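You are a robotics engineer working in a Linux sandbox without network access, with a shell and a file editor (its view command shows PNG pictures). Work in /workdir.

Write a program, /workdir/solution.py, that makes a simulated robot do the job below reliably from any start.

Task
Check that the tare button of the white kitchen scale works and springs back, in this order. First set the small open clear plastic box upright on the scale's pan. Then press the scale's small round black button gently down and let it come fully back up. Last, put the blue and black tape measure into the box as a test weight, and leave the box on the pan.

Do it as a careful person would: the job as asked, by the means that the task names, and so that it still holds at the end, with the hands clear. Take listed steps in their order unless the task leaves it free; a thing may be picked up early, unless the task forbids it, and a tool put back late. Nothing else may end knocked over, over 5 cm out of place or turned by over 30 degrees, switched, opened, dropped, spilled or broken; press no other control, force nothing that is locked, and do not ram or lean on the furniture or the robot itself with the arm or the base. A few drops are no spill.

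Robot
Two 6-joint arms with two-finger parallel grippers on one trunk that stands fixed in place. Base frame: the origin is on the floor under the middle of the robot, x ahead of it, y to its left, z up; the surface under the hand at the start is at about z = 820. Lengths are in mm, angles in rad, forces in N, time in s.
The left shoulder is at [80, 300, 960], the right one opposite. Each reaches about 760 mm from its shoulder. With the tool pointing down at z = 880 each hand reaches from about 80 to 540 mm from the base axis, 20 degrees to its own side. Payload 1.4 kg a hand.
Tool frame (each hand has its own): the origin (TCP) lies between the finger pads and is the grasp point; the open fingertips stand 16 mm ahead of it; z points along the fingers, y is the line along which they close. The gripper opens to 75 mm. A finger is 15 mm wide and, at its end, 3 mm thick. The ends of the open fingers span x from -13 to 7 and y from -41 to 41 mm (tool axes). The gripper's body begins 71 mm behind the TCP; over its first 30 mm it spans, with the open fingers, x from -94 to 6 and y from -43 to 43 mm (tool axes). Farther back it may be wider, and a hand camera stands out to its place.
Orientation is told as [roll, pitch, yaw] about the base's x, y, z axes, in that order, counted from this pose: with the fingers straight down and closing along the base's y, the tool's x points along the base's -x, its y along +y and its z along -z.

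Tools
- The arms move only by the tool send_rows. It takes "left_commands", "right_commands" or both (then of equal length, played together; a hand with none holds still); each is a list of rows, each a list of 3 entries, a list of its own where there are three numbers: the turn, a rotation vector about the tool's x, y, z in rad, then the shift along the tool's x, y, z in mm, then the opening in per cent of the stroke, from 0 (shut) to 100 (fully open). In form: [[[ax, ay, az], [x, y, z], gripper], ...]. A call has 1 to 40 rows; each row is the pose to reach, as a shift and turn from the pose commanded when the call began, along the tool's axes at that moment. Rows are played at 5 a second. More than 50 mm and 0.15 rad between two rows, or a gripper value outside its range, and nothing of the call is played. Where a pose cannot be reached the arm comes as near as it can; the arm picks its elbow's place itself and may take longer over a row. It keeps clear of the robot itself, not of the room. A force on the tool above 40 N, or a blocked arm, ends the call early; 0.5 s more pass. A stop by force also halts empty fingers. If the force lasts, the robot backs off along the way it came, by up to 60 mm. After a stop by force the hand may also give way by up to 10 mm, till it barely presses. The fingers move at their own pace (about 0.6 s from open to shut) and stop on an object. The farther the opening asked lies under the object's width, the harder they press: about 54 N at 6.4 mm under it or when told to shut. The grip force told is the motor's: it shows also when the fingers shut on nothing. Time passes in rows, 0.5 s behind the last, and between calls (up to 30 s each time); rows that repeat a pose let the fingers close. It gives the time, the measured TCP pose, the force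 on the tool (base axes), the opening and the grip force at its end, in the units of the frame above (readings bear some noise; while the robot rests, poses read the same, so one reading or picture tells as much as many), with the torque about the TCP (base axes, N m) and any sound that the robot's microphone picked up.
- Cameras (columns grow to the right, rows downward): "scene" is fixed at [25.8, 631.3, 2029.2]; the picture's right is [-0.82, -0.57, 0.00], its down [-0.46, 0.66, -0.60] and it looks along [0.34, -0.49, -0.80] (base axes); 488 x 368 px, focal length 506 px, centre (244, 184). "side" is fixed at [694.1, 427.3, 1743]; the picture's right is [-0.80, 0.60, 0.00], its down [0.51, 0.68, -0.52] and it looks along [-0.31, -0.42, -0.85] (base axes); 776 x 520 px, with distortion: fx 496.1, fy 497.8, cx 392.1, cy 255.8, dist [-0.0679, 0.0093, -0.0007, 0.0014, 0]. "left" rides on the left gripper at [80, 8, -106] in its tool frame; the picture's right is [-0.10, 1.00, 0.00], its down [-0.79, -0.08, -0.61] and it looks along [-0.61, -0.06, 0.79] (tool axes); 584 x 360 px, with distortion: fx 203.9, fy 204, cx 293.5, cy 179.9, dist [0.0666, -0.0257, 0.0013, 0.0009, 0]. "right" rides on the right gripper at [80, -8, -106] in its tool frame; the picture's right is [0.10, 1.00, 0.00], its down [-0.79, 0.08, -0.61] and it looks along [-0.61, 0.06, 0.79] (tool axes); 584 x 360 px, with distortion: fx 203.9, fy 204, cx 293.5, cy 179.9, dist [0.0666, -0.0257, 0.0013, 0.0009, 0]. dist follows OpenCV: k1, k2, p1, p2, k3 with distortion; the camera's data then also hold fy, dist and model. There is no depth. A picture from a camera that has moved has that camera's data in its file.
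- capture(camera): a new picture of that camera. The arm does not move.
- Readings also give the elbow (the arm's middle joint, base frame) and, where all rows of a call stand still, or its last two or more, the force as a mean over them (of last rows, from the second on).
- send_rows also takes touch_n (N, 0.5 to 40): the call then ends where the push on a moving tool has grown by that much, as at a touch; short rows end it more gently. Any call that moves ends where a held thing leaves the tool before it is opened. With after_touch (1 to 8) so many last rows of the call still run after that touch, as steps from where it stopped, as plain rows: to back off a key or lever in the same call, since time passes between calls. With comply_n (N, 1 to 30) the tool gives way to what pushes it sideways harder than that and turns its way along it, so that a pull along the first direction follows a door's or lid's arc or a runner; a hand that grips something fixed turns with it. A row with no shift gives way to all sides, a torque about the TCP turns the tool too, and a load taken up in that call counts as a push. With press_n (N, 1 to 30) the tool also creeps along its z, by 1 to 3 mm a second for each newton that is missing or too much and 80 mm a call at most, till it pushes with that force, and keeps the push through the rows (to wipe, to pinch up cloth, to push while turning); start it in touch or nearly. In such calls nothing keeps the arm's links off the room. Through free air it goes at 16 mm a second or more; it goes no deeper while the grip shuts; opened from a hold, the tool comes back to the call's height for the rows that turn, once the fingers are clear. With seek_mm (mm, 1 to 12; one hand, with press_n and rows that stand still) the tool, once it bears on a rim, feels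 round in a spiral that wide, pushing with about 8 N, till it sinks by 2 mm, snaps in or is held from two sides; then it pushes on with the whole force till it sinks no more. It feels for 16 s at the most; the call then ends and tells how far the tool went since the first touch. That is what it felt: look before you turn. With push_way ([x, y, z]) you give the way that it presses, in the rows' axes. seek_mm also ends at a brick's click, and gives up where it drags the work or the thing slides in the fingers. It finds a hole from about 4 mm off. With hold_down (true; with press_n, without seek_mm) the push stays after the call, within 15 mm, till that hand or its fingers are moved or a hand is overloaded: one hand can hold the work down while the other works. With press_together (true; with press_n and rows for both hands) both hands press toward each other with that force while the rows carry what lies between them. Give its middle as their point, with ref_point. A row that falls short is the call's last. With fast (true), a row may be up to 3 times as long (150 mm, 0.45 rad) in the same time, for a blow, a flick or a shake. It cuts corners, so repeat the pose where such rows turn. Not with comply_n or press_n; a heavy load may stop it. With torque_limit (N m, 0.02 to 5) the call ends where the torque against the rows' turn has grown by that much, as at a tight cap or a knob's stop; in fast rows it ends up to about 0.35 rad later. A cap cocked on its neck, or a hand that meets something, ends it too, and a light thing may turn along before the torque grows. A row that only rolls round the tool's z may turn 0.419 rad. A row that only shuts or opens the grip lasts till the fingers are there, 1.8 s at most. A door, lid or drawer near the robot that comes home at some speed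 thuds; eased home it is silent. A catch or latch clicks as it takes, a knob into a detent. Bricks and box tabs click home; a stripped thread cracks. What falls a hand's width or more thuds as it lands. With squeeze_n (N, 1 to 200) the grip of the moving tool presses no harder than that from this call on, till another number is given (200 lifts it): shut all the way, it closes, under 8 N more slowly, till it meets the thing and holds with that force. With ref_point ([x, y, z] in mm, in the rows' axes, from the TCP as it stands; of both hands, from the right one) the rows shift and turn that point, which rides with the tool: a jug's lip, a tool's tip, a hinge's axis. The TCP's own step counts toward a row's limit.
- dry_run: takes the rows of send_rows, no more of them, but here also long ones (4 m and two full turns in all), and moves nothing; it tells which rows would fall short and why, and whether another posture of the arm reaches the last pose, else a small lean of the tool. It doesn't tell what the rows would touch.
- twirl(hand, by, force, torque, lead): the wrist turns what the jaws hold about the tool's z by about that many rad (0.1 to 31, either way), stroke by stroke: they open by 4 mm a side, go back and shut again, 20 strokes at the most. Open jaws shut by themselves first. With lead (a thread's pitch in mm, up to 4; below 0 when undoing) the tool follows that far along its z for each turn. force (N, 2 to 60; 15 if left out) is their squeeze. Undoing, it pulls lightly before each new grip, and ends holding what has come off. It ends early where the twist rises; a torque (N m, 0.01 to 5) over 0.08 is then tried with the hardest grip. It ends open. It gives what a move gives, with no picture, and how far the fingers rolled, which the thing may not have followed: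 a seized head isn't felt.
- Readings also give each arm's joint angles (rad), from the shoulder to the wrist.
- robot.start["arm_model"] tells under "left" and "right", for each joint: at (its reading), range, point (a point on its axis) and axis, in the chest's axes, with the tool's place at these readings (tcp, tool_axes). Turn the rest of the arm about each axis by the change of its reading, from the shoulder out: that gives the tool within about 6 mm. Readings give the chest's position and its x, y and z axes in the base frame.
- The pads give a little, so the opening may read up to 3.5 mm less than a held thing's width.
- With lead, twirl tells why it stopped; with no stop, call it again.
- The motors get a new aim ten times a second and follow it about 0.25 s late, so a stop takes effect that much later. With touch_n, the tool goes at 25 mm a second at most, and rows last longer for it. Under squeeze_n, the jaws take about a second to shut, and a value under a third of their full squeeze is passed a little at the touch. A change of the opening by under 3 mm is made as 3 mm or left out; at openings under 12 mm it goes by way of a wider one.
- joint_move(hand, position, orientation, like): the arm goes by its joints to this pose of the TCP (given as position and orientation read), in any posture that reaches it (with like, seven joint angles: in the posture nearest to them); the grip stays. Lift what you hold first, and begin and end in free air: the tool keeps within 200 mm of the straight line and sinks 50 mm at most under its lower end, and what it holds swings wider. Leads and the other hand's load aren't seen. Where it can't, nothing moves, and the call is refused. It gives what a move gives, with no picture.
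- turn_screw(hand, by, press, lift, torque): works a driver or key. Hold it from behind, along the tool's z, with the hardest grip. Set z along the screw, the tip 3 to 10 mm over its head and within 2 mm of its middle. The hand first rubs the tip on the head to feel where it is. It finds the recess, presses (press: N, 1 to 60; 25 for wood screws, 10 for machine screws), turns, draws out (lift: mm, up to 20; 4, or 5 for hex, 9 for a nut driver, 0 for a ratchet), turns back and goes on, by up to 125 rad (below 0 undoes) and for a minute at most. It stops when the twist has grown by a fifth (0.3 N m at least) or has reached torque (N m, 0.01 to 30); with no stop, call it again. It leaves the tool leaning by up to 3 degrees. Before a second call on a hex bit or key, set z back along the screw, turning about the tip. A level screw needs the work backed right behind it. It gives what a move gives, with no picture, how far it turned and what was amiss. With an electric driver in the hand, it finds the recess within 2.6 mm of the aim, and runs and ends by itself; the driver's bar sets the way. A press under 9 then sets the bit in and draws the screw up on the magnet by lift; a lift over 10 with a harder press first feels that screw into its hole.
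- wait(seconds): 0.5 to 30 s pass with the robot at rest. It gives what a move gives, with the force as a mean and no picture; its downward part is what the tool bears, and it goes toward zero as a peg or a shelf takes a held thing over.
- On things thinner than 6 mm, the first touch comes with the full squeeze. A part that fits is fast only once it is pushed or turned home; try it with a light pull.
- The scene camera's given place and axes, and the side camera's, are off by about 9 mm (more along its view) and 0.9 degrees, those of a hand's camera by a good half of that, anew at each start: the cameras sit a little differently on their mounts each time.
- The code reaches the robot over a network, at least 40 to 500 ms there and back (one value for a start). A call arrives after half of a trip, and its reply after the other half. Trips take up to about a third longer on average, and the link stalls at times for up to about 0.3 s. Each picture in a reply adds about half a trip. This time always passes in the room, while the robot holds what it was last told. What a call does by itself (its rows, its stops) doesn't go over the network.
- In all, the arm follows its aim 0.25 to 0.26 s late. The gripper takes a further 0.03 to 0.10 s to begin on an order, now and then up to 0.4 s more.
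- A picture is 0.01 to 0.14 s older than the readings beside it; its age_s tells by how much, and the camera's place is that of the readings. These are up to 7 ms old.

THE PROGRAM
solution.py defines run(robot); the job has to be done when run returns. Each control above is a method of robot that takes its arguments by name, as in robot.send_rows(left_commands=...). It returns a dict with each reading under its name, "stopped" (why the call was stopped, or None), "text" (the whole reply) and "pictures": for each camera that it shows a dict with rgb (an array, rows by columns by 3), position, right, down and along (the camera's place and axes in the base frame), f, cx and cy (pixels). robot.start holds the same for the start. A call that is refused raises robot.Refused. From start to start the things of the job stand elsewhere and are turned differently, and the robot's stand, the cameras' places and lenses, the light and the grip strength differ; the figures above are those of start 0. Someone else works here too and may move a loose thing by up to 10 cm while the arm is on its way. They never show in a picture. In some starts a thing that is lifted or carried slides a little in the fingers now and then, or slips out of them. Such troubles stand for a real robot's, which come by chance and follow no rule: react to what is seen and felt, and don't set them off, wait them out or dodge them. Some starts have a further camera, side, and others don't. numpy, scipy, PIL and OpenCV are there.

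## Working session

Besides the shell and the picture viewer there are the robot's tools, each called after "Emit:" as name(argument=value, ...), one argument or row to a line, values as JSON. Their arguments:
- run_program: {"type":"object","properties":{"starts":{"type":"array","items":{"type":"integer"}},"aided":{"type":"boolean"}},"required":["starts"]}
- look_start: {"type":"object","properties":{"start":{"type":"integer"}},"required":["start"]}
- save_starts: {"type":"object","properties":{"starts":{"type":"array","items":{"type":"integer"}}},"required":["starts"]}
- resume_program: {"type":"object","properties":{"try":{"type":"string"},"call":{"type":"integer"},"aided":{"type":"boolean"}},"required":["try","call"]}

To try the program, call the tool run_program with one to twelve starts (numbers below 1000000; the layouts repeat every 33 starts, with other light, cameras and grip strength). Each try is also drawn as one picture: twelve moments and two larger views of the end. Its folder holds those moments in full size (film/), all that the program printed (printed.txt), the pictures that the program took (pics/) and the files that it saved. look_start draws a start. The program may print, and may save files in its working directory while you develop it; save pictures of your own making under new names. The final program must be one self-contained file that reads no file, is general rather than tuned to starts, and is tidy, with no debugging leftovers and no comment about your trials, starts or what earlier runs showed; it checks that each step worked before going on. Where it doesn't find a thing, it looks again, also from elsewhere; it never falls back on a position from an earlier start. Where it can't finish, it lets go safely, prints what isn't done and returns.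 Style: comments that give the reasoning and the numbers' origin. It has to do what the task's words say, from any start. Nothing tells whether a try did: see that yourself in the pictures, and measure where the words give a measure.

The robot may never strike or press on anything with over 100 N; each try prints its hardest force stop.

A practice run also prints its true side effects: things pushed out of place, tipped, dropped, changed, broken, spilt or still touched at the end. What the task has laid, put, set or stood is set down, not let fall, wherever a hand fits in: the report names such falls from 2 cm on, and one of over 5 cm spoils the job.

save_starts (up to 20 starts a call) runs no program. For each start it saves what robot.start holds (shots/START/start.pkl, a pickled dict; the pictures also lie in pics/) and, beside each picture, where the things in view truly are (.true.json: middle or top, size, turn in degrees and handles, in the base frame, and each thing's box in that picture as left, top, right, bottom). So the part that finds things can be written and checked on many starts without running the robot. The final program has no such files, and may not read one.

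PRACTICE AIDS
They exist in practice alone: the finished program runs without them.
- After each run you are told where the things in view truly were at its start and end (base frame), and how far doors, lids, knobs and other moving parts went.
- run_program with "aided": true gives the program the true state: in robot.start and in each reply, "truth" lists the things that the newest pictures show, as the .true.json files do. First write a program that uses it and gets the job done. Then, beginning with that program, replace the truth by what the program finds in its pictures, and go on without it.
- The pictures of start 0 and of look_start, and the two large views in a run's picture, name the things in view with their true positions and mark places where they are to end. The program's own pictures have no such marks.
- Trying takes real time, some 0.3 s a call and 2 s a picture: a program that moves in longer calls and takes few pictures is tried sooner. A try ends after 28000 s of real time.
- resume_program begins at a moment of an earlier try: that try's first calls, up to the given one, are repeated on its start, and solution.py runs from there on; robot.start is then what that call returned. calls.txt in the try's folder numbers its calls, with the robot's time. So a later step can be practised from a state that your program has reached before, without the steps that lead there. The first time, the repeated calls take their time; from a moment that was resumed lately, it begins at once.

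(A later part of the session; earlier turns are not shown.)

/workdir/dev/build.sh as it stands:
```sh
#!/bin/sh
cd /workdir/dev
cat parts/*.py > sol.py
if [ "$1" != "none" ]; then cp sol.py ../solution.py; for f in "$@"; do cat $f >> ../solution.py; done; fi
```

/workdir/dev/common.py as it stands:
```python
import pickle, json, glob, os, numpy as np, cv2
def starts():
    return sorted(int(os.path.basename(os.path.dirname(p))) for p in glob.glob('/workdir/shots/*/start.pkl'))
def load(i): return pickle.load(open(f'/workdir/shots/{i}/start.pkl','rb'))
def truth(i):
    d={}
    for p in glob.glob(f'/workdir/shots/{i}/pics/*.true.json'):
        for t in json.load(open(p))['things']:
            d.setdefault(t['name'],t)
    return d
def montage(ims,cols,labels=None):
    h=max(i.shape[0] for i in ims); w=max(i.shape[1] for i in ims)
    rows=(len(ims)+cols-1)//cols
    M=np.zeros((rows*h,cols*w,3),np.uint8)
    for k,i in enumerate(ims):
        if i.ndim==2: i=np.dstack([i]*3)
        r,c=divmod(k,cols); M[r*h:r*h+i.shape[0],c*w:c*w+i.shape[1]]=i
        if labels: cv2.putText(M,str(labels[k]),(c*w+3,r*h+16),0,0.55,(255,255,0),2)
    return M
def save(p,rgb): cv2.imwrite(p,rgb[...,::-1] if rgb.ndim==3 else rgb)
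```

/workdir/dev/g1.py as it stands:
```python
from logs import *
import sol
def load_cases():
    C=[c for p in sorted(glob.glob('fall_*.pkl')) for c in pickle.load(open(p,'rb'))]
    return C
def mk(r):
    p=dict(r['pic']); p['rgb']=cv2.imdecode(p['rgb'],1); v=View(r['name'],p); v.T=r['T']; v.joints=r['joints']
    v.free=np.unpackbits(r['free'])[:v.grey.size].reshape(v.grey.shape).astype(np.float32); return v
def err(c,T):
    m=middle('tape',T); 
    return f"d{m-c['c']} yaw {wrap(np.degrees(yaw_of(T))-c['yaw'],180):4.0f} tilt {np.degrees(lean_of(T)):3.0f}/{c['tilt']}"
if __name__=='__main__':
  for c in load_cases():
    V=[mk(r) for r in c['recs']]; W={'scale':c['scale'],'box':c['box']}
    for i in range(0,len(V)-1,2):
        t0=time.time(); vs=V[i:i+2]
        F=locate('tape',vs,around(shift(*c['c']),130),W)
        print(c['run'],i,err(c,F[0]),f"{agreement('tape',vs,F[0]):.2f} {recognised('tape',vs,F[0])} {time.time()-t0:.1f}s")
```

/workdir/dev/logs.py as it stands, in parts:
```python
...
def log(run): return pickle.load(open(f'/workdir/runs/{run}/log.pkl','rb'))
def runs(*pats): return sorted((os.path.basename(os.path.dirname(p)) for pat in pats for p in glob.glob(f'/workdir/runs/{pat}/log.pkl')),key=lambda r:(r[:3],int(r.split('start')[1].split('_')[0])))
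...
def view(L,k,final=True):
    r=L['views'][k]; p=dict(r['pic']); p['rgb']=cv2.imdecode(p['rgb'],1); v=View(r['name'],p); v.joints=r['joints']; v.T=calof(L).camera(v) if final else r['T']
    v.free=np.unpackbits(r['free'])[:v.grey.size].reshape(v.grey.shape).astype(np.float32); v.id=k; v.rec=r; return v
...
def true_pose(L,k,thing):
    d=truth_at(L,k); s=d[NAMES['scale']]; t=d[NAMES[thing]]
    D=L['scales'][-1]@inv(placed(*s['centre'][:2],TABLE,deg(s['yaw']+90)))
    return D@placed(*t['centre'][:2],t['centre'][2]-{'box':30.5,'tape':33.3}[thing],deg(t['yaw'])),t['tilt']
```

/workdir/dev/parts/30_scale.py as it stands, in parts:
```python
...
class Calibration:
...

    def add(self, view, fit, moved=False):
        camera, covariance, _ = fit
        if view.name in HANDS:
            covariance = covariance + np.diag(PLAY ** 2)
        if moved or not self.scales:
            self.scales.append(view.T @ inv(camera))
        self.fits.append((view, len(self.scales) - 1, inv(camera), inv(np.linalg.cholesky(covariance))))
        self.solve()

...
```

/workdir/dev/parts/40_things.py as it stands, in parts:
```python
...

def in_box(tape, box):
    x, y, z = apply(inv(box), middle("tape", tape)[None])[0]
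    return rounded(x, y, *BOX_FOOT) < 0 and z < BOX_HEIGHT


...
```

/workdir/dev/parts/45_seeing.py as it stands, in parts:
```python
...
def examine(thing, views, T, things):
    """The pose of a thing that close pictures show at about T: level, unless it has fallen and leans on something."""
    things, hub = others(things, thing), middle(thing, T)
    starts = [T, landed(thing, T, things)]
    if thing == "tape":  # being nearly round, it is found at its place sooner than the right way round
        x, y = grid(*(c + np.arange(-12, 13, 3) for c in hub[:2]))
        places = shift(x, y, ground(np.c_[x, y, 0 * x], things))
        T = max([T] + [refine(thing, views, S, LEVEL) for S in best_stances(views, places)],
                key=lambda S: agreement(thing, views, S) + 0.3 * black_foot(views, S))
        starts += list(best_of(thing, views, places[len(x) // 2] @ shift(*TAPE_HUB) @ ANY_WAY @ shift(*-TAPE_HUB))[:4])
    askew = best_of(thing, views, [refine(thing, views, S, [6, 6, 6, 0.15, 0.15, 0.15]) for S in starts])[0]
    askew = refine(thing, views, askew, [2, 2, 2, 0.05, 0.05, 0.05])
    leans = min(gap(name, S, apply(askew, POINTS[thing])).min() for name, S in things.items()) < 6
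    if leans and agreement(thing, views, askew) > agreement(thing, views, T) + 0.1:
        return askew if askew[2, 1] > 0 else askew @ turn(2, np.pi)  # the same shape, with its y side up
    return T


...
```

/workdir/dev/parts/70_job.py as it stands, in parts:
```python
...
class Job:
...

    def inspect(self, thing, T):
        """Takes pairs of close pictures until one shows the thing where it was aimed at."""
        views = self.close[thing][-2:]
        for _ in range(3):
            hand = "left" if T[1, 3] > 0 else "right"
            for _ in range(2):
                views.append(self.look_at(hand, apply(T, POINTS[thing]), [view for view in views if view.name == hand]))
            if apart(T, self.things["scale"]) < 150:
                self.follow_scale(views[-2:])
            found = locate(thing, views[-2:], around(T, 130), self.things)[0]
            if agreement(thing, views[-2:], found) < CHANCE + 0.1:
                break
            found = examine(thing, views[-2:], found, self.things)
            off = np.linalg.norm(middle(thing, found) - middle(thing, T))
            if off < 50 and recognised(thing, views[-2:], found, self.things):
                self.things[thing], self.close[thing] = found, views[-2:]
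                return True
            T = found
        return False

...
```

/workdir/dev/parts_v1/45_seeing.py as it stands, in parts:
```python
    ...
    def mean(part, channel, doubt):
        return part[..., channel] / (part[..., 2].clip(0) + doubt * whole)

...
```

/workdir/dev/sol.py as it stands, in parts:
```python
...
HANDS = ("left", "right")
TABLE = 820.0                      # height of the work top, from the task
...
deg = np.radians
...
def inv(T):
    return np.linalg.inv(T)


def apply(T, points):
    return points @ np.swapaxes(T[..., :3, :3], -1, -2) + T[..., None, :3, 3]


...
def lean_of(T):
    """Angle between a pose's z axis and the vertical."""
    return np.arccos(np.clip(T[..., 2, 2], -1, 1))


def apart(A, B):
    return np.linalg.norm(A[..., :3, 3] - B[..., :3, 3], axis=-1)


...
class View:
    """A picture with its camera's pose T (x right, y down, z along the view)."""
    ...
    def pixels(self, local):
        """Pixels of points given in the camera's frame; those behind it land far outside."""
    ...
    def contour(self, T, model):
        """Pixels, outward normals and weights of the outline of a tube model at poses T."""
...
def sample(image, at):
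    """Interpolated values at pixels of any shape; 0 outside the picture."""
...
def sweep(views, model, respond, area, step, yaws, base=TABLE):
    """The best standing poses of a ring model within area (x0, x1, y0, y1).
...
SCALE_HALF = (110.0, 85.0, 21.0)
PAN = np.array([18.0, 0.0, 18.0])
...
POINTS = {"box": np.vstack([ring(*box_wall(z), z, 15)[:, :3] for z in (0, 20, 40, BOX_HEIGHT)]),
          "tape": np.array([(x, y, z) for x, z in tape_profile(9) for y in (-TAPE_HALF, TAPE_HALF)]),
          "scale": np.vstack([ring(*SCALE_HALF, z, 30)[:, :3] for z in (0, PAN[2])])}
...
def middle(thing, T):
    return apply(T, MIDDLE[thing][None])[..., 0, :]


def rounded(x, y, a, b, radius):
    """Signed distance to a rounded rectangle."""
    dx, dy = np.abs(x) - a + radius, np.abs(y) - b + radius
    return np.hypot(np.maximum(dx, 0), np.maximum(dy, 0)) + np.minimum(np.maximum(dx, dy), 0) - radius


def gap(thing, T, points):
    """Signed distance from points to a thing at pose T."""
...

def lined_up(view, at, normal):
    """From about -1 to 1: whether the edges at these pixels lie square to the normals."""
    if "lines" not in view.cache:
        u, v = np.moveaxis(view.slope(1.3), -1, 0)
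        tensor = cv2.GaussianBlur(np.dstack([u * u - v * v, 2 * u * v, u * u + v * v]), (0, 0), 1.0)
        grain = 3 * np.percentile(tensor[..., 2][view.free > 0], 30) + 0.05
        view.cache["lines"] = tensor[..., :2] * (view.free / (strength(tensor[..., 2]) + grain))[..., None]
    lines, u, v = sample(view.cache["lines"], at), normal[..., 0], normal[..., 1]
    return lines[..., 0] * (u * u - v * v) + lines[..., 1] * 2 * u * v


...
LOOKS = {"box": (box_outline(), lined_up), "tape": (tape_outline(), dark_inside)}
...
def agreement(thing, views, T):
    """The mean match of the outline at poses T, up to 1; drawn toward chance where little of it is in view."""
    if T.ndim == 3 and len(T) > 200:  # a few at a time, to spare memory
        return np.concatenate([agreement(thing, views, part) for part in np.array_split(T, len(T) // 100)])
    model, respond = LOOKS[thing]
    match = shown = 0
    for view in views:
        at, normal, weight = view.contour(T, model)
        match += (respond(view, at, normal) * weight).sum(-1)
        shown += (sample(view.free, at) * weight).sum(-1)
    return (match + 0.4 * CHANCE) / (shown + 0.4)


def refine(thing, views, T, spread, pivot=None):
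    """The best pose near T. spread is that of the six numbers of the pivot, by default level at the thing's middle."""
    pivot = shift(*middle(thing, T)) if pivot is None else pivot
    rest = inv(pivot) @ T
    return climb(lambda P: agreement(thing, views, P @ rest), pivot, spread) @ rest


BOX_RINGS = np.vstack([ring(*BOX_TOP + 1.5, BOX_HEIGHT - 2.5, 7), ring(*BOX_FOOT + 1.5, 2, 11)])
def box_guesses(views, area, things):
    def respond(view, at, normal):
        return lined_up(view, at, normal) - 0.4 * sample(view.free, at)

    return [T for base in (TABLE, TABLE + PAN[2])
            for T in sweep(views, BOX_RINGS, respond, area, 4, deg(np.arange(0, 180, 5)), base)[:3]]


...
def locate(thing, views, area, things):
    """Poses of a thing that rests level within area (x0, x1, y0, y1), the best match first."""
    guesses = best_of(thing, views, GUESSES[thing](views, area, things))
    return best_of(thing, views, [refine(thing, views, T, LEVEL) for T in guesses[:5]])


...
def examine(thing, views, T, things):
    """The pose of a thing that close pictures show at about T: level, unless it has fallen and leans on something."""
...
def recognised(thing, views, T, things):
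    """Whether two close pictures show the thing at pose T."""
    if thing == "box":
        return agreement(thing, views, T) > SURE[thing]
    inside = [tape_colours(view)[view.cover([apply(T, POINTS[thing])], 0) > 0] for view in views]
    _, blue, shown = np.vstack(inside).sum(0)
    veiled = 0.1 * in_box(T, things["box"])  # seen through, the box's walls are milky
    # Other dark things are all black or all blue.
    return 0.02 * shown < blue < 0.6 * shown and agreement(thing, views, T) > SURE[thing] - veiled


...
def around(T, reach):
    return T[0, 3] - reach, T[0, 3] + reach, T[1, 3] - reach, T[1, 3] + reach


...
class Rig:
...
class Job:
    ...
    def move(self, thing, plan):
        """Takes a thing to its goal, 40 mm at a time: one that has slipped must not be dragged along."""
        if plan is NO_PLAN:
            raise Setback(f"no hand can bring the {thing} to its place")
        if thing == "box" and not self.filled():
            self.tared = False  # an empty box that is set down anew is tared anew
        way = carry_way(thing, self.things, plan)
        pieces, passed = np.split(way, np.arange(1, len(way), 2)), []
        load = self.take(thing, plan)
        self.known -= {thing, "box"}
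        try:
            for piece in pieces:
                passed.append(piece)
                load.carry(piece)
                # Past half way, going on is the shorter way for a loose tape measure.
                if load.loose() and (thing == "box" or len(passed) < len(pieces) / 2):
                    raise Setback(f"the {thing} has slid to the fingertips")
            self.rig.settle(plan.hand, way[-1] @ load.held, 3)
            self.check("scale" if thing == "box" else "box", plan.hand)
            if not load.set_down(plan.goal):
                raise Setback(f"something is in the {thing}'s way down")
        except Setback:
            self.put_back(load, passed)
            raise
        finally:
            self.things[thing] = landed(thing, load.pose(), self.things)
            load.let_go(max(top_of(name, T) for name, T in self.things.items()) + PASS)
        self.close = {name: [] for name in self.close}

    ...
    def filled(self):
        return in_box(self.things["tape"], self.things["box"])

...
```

```bash
cd /workdir/dev && export OMP_NUM_THREADS=1 && cp sol.py sol_old.py && python - <<'EOF'
def sub(f, a, b):
    p = f"parts/{f}"; s = open(p).read(); assert s.count(a) == 1, (f, a, s.count(a)); open(p, "w").write(s.replace(a, b))
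sub("45_seeing.py", '''def lined_up(view, at, normal):
''', '''def telling(thing, view):
    """Where a picture can show the thing: not behind the robot, nor, for the clear box, in burnt-out white."""
    if "graded" not in view.cache:
        view.cache["graded"] = view.free * (cv2.erode(view.grey, np.ones((5, 5))) < 250)
    return view.cache["graded"] if thing == "box" else view.free


def lined_up(view, at, normal):
''')
sub("45_seeing.py", "tensor[..., 2][view.free > 0], 30)", 'tensor[..., 2][telling("box", view) > 0], 30)')
sub("45_seeing.py", "shown += (sample(view.free, at) * weight).sum(-1)", "shown += (sample(telling(thing, view), at) * weight).sum(-1)")
sub("45_seeing.py", '''    def respond(view, at, normal):
        return lined_up(view, at, normal) - 0.4 * sample(view.free, at)

    return [T for base in (TABLE, TABLE + PAN[2])
            for T in sweep(views, BOX_RINGS, respond, area, 4, deg(np.arange(0, 180, 5)), base)[:3]]
''', '''    """The best poses at the top's height and at the pan's, less those inside the scale or in the air beside it."""
    def respond(view, at, normal):
        return lined_up(view, at, normal) - 0.4 * sample(telling("box", view), at)

    poses = np.concatenate([sweep(views, BOX_RINGS, respond, area, 4, deg(np.arange(0, 180, 5)), base)
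                            for base in (TABLE, TABLE + PAN[2])])
    x, y, z = (inv(things["scale"]) @ poses)[:, :3, 3].T
    astray = rounded(x, y, *SCALE_HALF) * np.sign(z - PAN[2] / 2)
    return poses[astray <= max(10, astray.min())]
''')
sub("45_seeing.py", '''    """Whether two close pictures show the thing at pose T."""
''', '''    """Whether two close pictures show the thing at pose T."""
    if gap("scale", things["scale"], apply(T, POINTS[thing])).min() < -14:
        return False  # sunk into the scale: that is the scale's own outline
''')
sub("70_job.py", '''        if thing == "box" and not self.filled():
            self.tared = False  # an empty box that is set down anew is tared anew
''', '')
sub("70_job.py", '''        self.known -= {thing, "box"}
''', '''        self.known -= {thing, "box"}
        if thing == "box" and not self.filled():
            self.tared = False  # an empty box that is set down anew is tared anew
''')
EOF
./build.sh none; cat > gl2.py <<'EOF'
from logs import *
import sol, sol_old
L=log('028_start351'); V=L['views']; k=16
S=L['scales'][-1]
while k<len(V)-1:
    if 'inspect' in V[k]['stack'] and 'inspect' in V[k+1]['stack'] and V[k]['name']==V[k+1]['name']:
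        T,tilt=true_pose(L,k,'box'); out=[]
        for M in (sol_old,sol):
            vs=[view(L,k),view(L,k+1)]
            vis=np.mean([(sample(v.free,a[0])*a[2]).sum() for v in vs for a in [v.contour(T,LOOKS['box'][0])]])
            th={'scale':S}
            f=M.locate('box',vs,around(T,130),th)[0]; f=M.examine('box',vs,f,th)
            out.append('err %3.0f a %.2f rec %d (true %.2f)'%(apart(f,T),M.agreement('box',vs,f),M.recognised('box',vs,f,th),M.agreement('box',vs,refine('box',vs,T,[2,2,0,0,0,0.03]))))
        print(k,V[k]['name'],'pan' if T[2,3]>830 else 'top','vis %.2f'%vis,' | '.join(out),flush=True); k+=2
    else: k+=1
EOF
time python gl2.py
```

```text
16 right top vis 1.00 err   3 a 0.86 rec 1 (true 0.85) | err   3 a 0.83 rec 1 (true 0.82)
18 left top vis 0.00 err 184 a 0.25 rec 0 (true 0.25) | err 184 a 0.25 rec 0 (true 0.25)
20 left top vis 0.00 err 129 a 0.41 rec 0 (true 0.25) | err 129 a 0.41 rec 0 (true 0.25)
22 left top vis 0.00 err 184 a 0.25 rec 0 (true 0.25) | err 184 a 0.25 rec 0 (true 0.25)
24 left top vis 0.08 err  55 a 0.43 rec 0 (true 0.42) | err  53 a 0.44 rec 0 (true 0.42)
29 right top vis 0.81 err   8 a 0.65 rec 1 (true 0.65) | err 105 a 0.74 rec 1 (true 0.73)
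31 right top vis 1.00 err   2 a 0.86 rec 1 (true 0.86) | err   2 a 0.83 rec 1 (true 0.82)
33 left top vis 0.88 err   3 a 0.63 rec 1 (true 0.64) | err   3 a 0.63 rec 1 (true 0.64)
50 right pan vis 1.00 err  92 a 0.43 rec 0 (true 0.38) | err  56 a 0.55 rec 1 (true 0.52)
52 right pan vis 0.86 err 106 a 0.46 rec 1 (true 0.31) | err  85 a 0.68 rec 1 (true 0.52)
57 right pan vis 0.96 err   4 a 0.45 rec 0 (true 0.43) | err  82 a 0.44 rec 0 (true 0.42)
59 right pan vis 1.00 err   2 a 0.39 rec 0 (true 0.39) | err   1 a 0.53 rec 1 (true 0.52)
61 right pan vis 1.00 err 101 a 0.44 rec 0 (true 0.39) | err  71 a 0.51 rec 1 (true 0.47)
71 right pan vis 1.00 err  91 a 0.42 rec 0 (true 0.38) | err  56 a 0.52 rec 1 (true 0.50)
73 right pan vis 0.94 err 139 a 0.45 rec 0 (true 0.29) | err  79 a 0.52 rec 1 (true 0.42)
75 right pan vis 0.63 err 127 a 0.47 rec 1 (true 0.42) | err   1 a 0.51 rec 1 (true 0.51)
77 right pan vis 0.97 err   4 a 0.42 rec 0 (true 0.39) | err  81 a 0.52 rec 1 (true 0.46)
79 right pan vis 1.00 err   2 a 0.42 rec 0 (true 0.42) | err   1 a 0.46 rec 0 (true 0.45)
81 right pan vis 1.00 err 104 a 0.44 rec 0 (true 0.35) | err  77 a 0.50 rec 1 (true 0.48)
91 right pan vis 1.00 err  92 a 0.43 rec 0 (true 0.37) | err  57 a 0.52 rec 1 (true 0.50)
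93 right pan vis 0.94 err 151 a 0.34 rec 0 (true 0.26) | err  80 a 0.52 rec 1 (true 0.42)
95 right pan vis 0.53 err   3 a 0.39 rec 0 (true 0.38) | err   4 a 0.48 rec 1 (true 0.46)
97 right pan vis 0.97 err   5 a 0.41 rec 0 (true 0.39) | err  79 a 0.52 rec 1 (true 0.44)
99 right pan vis 1.00 err 149 a 0.38 rec 0 (true 0.38) | err   3 a 0.52 rec 1 (true 0.51)
101 right pan vis 0.41 err  80 a 0.51 rec 1 (true 0.42) | err  80 a 0.63 rec 1 (true 0.38)
111 right pan vis 1.00 err  92 a 0.42 rec 0 (true 0.34) | err  56 a 0.53 rec 1 (true 0.50)
113 right pan vis 0.95 err 105 a 0.34 rec 0 (true 0.27) | err  84 a 0.51 rec 1 (true 0.41)
115 right pan vis 0.57 err   3 a 0.44 rec 0 (true 0.43) | err  87 a 0.49 rec 1 (true 0.43)
117 right pan vis 0.98 err   4 a 0.50 rec 1 (true 0.47) | err  80 a 0.52 rec 1 (true 0.47)
119 right pan vis 1.00 err   1 a 0.43 rec 0 (true 0.43) | err   9 a 0.43 rec 0 (true 0.42)
121 right pan vis 1.00 err   3 a 0.50 rec 1 (true 0.49) | err   5 a 0.52 rec 1 (true 0.51)
123 left pan vis 0.58 err   2 a 0.52 rec 1 (true 0.52) | err   2 a 0.52 rec 1 (true 0.52)
144 right pan vis 1.00 err  91 a 0.47 rec 1 (true 0.37) | err  91 a 0.53 rec 1 (true 0.46)
146 right pan vis 0.85 err 106 a 0.48 rec 1 (true 0.37) | err  86 a 0.56 rec 1 (true 0.42)
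148 right pan vis 1.00 err   4 a 0.38 rec 0 (true 0.33) | err   4 a 0.49 rec 1 (true 0.48)
152 right pan vis 0.96 err   3 a 0.44 rec 0 (true 0.43) | err   3 a 0.47 rec 1 (true 0.45)
154 right pan vis 1.00 err   1 a 0.41 rec 0 (true 0.40) | err   2 a 0.47 rec 1 (true 0.46)
156 right pan vis 1.00 err   4 a 0.50 rec 1 (true 0.48) | err   5 a 0.50 rec 1 (true 0.48)
158 right pan vis 0.92 err   5 a 0.47 rec 1 (true 0.46) | err   3 a 0.47 rec 1 (true 0.46)
real	1m38.131s
user	1m38.026s
sys	0m0.116s
```

```bash
cd /workdir/dev && export OMP_NUM_THREADS=1 && python - <<'EOF'
def sub(f, a, b):
    p = f"parts/{f}"; s = open(p).read(); assert s.count(a) == 1, (f, a, s.count(a)); open(p, "w").write(s.replace(a, b))
s=open("parts/45_seeing.py").read()
sub("45_seeing.py", s[s.index("def telling("):s.index("def lined_up(")], "")
sub("45_seeing.py", 'tensor[..., 2][telling("box", view) > 0], 30)', "tensor[..., 2][view.free > 0], 30)")
sub("45_seeing.py", "sample(telling(thing, view), at)", "sample(view.free, at)")
sub("45_seeing.py", 'sample(telling("box", view), at)', "sample(view.free, at)")
sub("30_scale.py", '''    def add(self, view, fit, moved=False):
''', '''    def dazzled(self, name):
        """Whether the pan comes out as a blank white in this camera's pictures."""
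        return np.median([sample(view.grey, view.pixels(apply(back, PAN[None])))
                          for view, _, back, _ in self.fits if view.name == name]) > 240

    def add(self, view, fit, moved=False):
''')
sub("70_job.py", '''            hand = "left" if T[1, 3] > 0 else "right"
''', '''            hand = self.onlooker(thing, T)
''')
sub("70_job.py", '''    def inspect(self, thing, T):
''', '''    def onlooker(self, thing, T):
        """The nearer hand, unless its camera would lose the clear box in the scale's glare."""
        near, far = HANDS if T[1, 3] > 0 else HANDS[::-1]
        on_white = thing == "box" and apart(T, self.things["scale"]) < SCALE_HALF[0]
        return far if on_white and self.rig.cal.dazzled(near) and not self.rig.cal.dazzled(far) else near

    def inspect(self, thing, T):
''')
EOF
./build.sh none; python gl2.py | awk '{print}' | cut -c1-120 | head -40; sed -n 1,60p g3.py
```

```text
16 right top vis 1.00 err   3 a 0.86 rec 1 (true 0.85) | err   3 a 0.86 rec 1 (true 0.85)
18 left top vis 0.00 err 184 a 0.25 rec 0 (true 0.25) | err 184 a 0.25 rec 0 (true 0.25)
20 left top vis 0.00 err 129 a 0.41 rec 0 (true 0.25) | err 129 a 0.41 rec 0 (true 0.25)
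22 left top vis 0.00 err 184 a 0.25 rec 0 (true 0.25) | err 184 a 0.25 rec 0 (true 0.25)
24 left top vis 0.08 err  55 a 0.43 rec 0 (true 0.42) | err  53 a 0.44 rec 0 (true 0.42)
29 right top vis 0.81 err   8 a 0.65 rec 1 (true 0.66) | err   8 a 0.65 rec 1 (true 0.66)
31 right top vis 1.00 err   2 a 0.86 rec 1 (true 0.86) | err   2 a 0.86 rec 1 (true 0.86)
33 left top vis 0.88 err   3 a 0.63 rec 1 (true 0.64) | err   3 a 0.63 rec 1 (true 0.64)
50 right pan vis 1.00 err  92 a 0.43 rec 0 (true 0.38) | err   1 a 0.39 rec 0 (true 0.38)
52 right pan vis 0.86 err 106 a 0.46 rec 1 (true 0.31) | err  95 a 0.42 rec 0 (true 0.31)
57 right pan vis 0.96 err   4 a 0.45 rec 0 (true 0.43) | err   4 a 0.45 rec 0 (true 0.43)
59 right pan vis 1.00 err   2 a 0.39 rec 0 (true 0.39) | err   2 a 0.39 rec 0 (true 0.39)
61 right pan vis 1.00 err 101 a 0.44 rec 0 (true 0.40) | err 151 a 0.43 rec 0 (true 0.40)
71 right pan vis 1.00 err  91 a 0.42 rec 0 (true 0.39) | err   1 a 0.39 rec 0 (true 0.39)
73 right pan vis 0.94 err 139 a 0.45 rec 0 (true 0.29) | err 139 a 0.45 rec 0 (true 0.29)
75 right pan vis 0.63 err 127 a 0.47 rec 1 (true 0.42) | err 140 a 0.43 rec 0 (true 0.42)
77 right pan vis 0.97 err   4 a 0.42 rec 0 (true 0.40) | err   4 a 0.42 rec 0 (true 0.40)
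79 right pan vis 1.00 err   2 a 0.42 rec 0 (true 0.42) | err   2 a 0.42 rec 0 (true 0.42)
81 right pan vis 1.00 err 104 a 0.44 rec 0 (true 0.35) | err 150 a 0.43 rec 0 (true 0.35)
91 right pan vis 1.00 err  92 a 0.43 rec 0 (true 0.37) | err 150 a 0.38 rec 0 (true 0.37)
93 right pan vis 0.94 err 151 a 0.34 rec 0 (true 0.26) | err 151 a 0.34 rec 0 (true 0.26)
95 right pan vis 0.53 err   3 a 0.39 rec 0 (true 0.38) | err   3 a 0.39 rec 0 (true 0.38)
97 right pan vis 0.97 err   5 a 0.41 rec 0 (true 0.39) | err   5 a 0.41 rec 0 (true 0.39)
99 right pan vis 1.00 err 149 a 0.38 rec 0 (true 0.38) | err 149 a 0.38 rec 0 (true 0.38)
101 right pan vis 0.41 err  80 a 0.51 rec 1 (true 0.42) | err  80 a 0.51 rec 1 (true 0.42)
111 right pan vis 1.00 err  92 a 0.42 rec 0 (true 0.34) | err  92 a 0.36 rec 0 (true 0.34)
113 right pan vis 0.95 err 105 a 0.34 rec 0 (true 0.27) | err   9 a 0.33 rec 0 (true 0.27)
115 right pan vis 0.57 err   3 a 0.44 rec 0 (true 0.44) | err   3 a 0.44 rec 0 (true 0.44)
117 right pan vis 0.98 err   4 a 0.50 rec 1 (true 0.48) | err   4 a 0.50 rec 1 (true 0.48)
119 right pan vis 1.00 err   1 a 0.43 rec 0 (true 0.43) | err   1 a 0.43 rec 0 (true 0.43)
121 right pan vis 1.00 err   3 a 0.50 rec 1 (true 0.49) | err   3 a 0.50 rec 1 (true 0.49)
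123 left pan vis 0.58 err   2 a 0.52 rec 1 (true 0.52) | err   2 a 0.52 rec 1 (true 0.52)
144 right pan vis 1.00 err  91 a 0.47 rec 1 (true 0.37) | err  91 a 0.41 rec 0 (true 0.37)
146 right pan vis 0.85 err 106 a 0.48 rec 1 (true 0.38) | err 121 a 0.52 rec 0 (true 0.38)
148 right pan vis 1.00 err   4 a 0.38 rec 0 (true 0.37) | err   4 a 0.38 rec 0 (true 0.37)
152 right pan vis 0.96 err   3 a 0.44 rec 0 (true 0.43) | err   3 a 0.44 rec 0 (true 0.43)
154 right pan vis 1.00 err   1 a 0.41 rec 0 (true 0.41) | err   1 a 0.41 rec 0 (true 0.41)
156 right pan vis 1.00 err   4 a 0.50 rec 1 (true 0.48) | err   4 a 0.50 rec 1 (true 0.48)
158 right pan vis 0.92 err   5 a 0.47 rec 1 (true 0.46) | err   5 a 0.47 rec 1 (true 0.46)
from g1 import *
def norm_cases(th):
    return [c for p in sorted(glob.glob('norm_*.pkl')) for c in pickle.load(open(p,'rb')) if c['th']==th]
def pairs(C):
    for c in C:
        V=[mk(r) for r in c['recs']]
        for i in range(0,len(V)-1,2): yield c,i,V[i:i+2]
def bad(c,T,th='tape'):
    d=np.linalg.norm(middle(th,T)-c['c']); dy=abs(wrap(np.degrees(yaw_of(T))-c['yaw'],180)); dt=abs(np.degrees(lean_of(T))-c['tilt'])
    return d,dy,dt
def evaluate(C,th='tape',loc=None,verbose=False):
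    R=[]
    for c,i,vs in pairs(C):
        W={'scale':c['scale']}
        if th=='tape': W['box']=c['box']
        t0=time.time(); T=sol.examine(th,vs,sol.locate(th,vs,around(shift(*c['c']),130),W)[0],W); t=time.time()-t0
        a=float(sol.agreement(th,vs,T)); ok=sol.recognised(th,vs,T,W); e=bad(c,T,th); R.append((*e,a,ok,t))
        if verbose or e[0]>6 or e[1]>8 or e[2]>6 or not ok: print(c['run'],c['ks'][i],f"d {e[0]:.1f} yaw {e[1]:.0f} tilt {np.degrees(lean_of(T)):.0f}/{c['tilt']} a {a:.2f} {ok}")
    R=np.array(R,float); print(th,len(R),'mean d %.2f yaw %.2f tilt %.2f a %.3f ok %.2f t %.1f'%tuple(R.mean(0)),'a min %.2f'%R[:,3].min())
if __name__=='__main__':
    if 'f' in sys.argv[1]: evaluate(load_cases())
    if 't' in sys.argv[1]: evaluate(norm_cases('tape'))
    if 'b' in sys.argv[1]: evaluate(norm_cases('box'),'box')
```

```bash
cd /workdir/dev && export OMP_NUM_THREADS=1 && cat > gl3.py <<'EOF'
from logs import *
import sol, sol_old
n=0; same=0
for run in runs(*sys.argv[1:]):
    L=log(run); V=L['views']; k=16; S=L['scales'][-1]
    while k<len(V)-1:
        if 'inspect' in V[k]['stack'] and 'inspect' in V[k+1]['stack'] and V[k]['name']==V[k+1]['name']:
            try: T,tilt=true_pose(L,k,'box')
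            except KeyError: k+=2; continue
            vs=[view(L,k),view(L,k+1)]; out=[]; key=[]
            vis=np.mean([(sample(v.free,a[0])*a[2]).sum() for v in vs for a in [v.contour(T,LOOKS['box'][0])]])
            if vis>0.9 and (tilt>2 or apart(T,S)>45 and apart(T,S)<200):
                for M in (sol_old,sol):
                    vs=[view(L,k),view(L,k+1)]; th={'scale':S}
                    f=M.locate('box',vs,around(T,130),th)[0]; f=M.examine('box',vs,f,th)
                    e=np.linalg.norm(middle('box',f)-middle('box',T)); r=M.recognised('box',vs,f,th)
                    out.append('err %3.0f lean %2.0f a %.2f rec %d'%(e,np.degrees(lean_of(f)),M.agreement('box',vs,f),r)); key.append((e<7,r))
                n+=1; same+=key[0]==key[1]
                if key[0]!=key[1] or tilt>2: print(run,k,'tilt',tilt,' | '.join(out),flush=True)
            k+=2
        else: k+=1
print(n,same)
EOF
(python gl3.py '018*' '020*' '013*' > gl3.txt 2>&1 &) ; timeout 550 python g3.py b | tail -12; sleep 20; cat gl3.txt
```

```text
010_start0 16 d 7.8 yaw 0 tilt 0/0 a 0.63 True
011_start4 23 d 6.7 yaw 0 tilt 0/0 a 0.80 True
012_start34 16 d 9.3 yaw 1 tilt 0/0 a 0.64 True
box 71 mean d 2.87 yaw 0.70 tilt 0.00 a 0.620 ok 1.00 t 1.1 a min 0.47
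018_start19813 31 tilt 15 err   9 lean  0 a 0.55 rec 1 | err  16 lean  0 a 0.54 rec 0
020_start36315 32 tilt 19 err  10 lean 11 a 0.63 rec 1 | err  10 lean 11 a 0.63 rec 1
11 10
```

```bash
cd /workdir/dev && export OMP_NUM_THREADS=1 && python - <<'EOF'
def sub(f, a, b):
    p = f"parts/{f}"; s = open(p).read(); assert s.count(a) == 1, (f, a, s.count(a)); open(p, "w").write(s.replace(a, b))
sub("45_seeing.py", '''    if gap("scale", things["scale"], apply(T, POINTS[thing])).min() < -14:
        return False  # sunk into the scale: that is the scale's own outline
''', '''    if sunk(thing, T, things):
        return False  # what matches there is the scale's own outline
''')
sub("45_seeing.py", '''    if leans and agreement(thing, views, askew) > agreement(thing, views, T) + 0.1:
''', '''    if leans and (sunk(thing, T, things) or agreement(thing, views, askew) > agreement(thing, views, T) + 0.1):
''')
sub("40_things.py", '''def in_box(tape, box):
''', '''def sunk(thing, T, things):
    """Whether a pose is impossible, because it reaches through most of the scale's height."""
    return gap("scale", things["scale"], apply(T, POINTS[thing])).min() < -0.8 * PAN[2]


def in_box(tape, box):
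''')
EOF
./build.sh none; (python gl2.py > gl2.txt &); python gl3.py '018*' '020*'; sleep 45; awk -F'|' '$2 ~ /rec 1/' gl2.txt
```

```text
018_start19813 31 tilt 15 err   9 lean  0 a 0.55 rec 1 | err   3 lean 17 a 0.64 rec 1
020_start36315 32 tilt 19 err  10 lean 11 a 0.63 rec 1 | err  10 lean 11 a 0.63 rec 1
11 10
16 right top vis 1.00 err   3 a 0.86 rec 1 (true 0.85) | err   3 a 0.86 rec 1 (true 0.85)
29 right top vis 0.81 err   8 a 0.65 rec 1 (true 0.66) | err   8 a 0.65 rec 1 (true 0.66)
31 right top vis 1.00 err   2 a 0.86 rec 1 (true 0.86) | err   2 a 0.86 rec 1 (true 0.86)
33 left top vis 0.88 err   3 a 0.63 rec 1 (true 0.64) | err   3 a 0.63 rec 1 (true 0.64)
```

```bash
cd /workdir/dev && export OMP_NUM_THREADS=1 && sleep 60; awk -F'|' '$2 ~ /rec 1/' gl2.txt; (timeout 500 python g3.py t > g3t.txt 2>&1 &); timeout 500 python g3.py f | tail -22; cat g3t.txt | tail -5
```

```text
16 right top vis 1.00 err   3 a 0.86 rec 1 (true 0.85) | err   3 a 0.86 rec 1 (true 0.85)
29 right top vis 0.81 err   8 a 0.65 rec 1 (true 0.66) | err   8 a 0.65 rec 1 (true 0.66)
31 right top vis 1.00 err   2 a 0.86 rec 1 (true 0.86) | err   2 a 0.86 rec 1 (true 0.86)
33 left top vis 0.88 err   3 a 0.63 rec 1 (true 0.64) | err   3 a 0.63 rec 1 (true 0.64)
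101 right pan vis 0.41 err  80 a 0.51 rec 1 (true 0.42) | err  80 a 0.51 rec 1 (true 0.42)
117 right pan vis 0.98 err   4 a 0.50 rec 1 (true 0.48) | err   4 a 0.50 rec 1 (true 0.48)
121 right pan vis 1.00 err   3 a 0.50 rec 1 (true 0.49) | err   3 a 0.50 rec 1 (true 0.49)
123 left pan vis 0.58 err   2 a 0.52 rec 1 (true 0.52) | err   2 a 0.52 rec 1 (true 0.52)
156 right pan vis 1.00 err   4 a 0.50 rec 1 (true 0.48) | err   4 a 0.50 rec 1 (true 0.48)
158 right pan vis 0.92 err   5 a 0.47 rec 1 (true 0.46) | err   5 a 0.47 rec 1 (true 0.46)
012_start31 66 d 5.2 yaw 1 tilt 0/155 a 0.79 True
012_start31 71 d 13.2 yaw 12 tilt 133/155 a 0.75 True
014_start13220 73 d 3.9 yaw 89 tilt 91/52 a 0.92 True
015_start13222 57 d 11.2 yaw 1 tilt 99/90 a 0.79 True
017_start6601 80 d 11.6 yaw 3 tilt 11/90 a 0.81 True
017_start9920 80 d 11.2 yaw 6 tilt 12/90 a 0.72 True
017_start13222 66 d 4.2 yaw 8 tilt 90/90 a 0.73 True
tape 55 mean d 3.52 yaw 3.61 tilt 7.13 a 0.835 ok 1.00 t 2.5 a min 0.63
012_start31 68 d 3.8 yaw 1 tilt 163/155 a 0.90 True
012_start43 80 d 6.7 yaw 1 tilt 0/1 a 0.82 True
tape 53 mean d 2.53 yaw 1.09 tilt 1.21 a 0.897 ok 1.00 t 2.6 a min 0.80
```

```bash
cd /workdir/dev && cat > lens.py <<'EOF'
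# ======== DEV: worse cameras. start = 3300 * mode + layout
import os as _os
_MODE = int(_os.getcwd().split("start")[-1]) // 3300
STEPS = 10
_vi = View.__init__; _rng = np.random.default_rng(1)
def _vi2(self, name, picture):
    rgb = np.asarray(picture["rgb"]).astype(np.float32)
    if _MODE == 14 and name == "left": rgb *= 1.8
    if _MODE == 15: rgb *= 1.5
    if _MODE == 16: rgb = rgb * 0.55 + _rng.normal(0, 2.0, rgb.shape)
    if _MODE == 17: rgb = cv2.GaussianBlur(rgb, (0, 0), 0.9) + _rng.normal(0, 1.5, rgb.shape)
    _vi(self, name, {**picture, "rgb": rgb.clip(0, 255).round().astype(np.uint8)})
View.__init__ = _vi2
_ri = Rig.__init__
def _ri2(self, robot):
    if _MODE in (13, 17): robot.start = {**robot.start, "pictures": {k: v for k, v in robot.start["pictures"].items() if k != "side"}}
    _ri(self, robot)
Rig.__init__ = _ri2
EOF
./build.sh log.py lens.py
```

```text
(no output)
```

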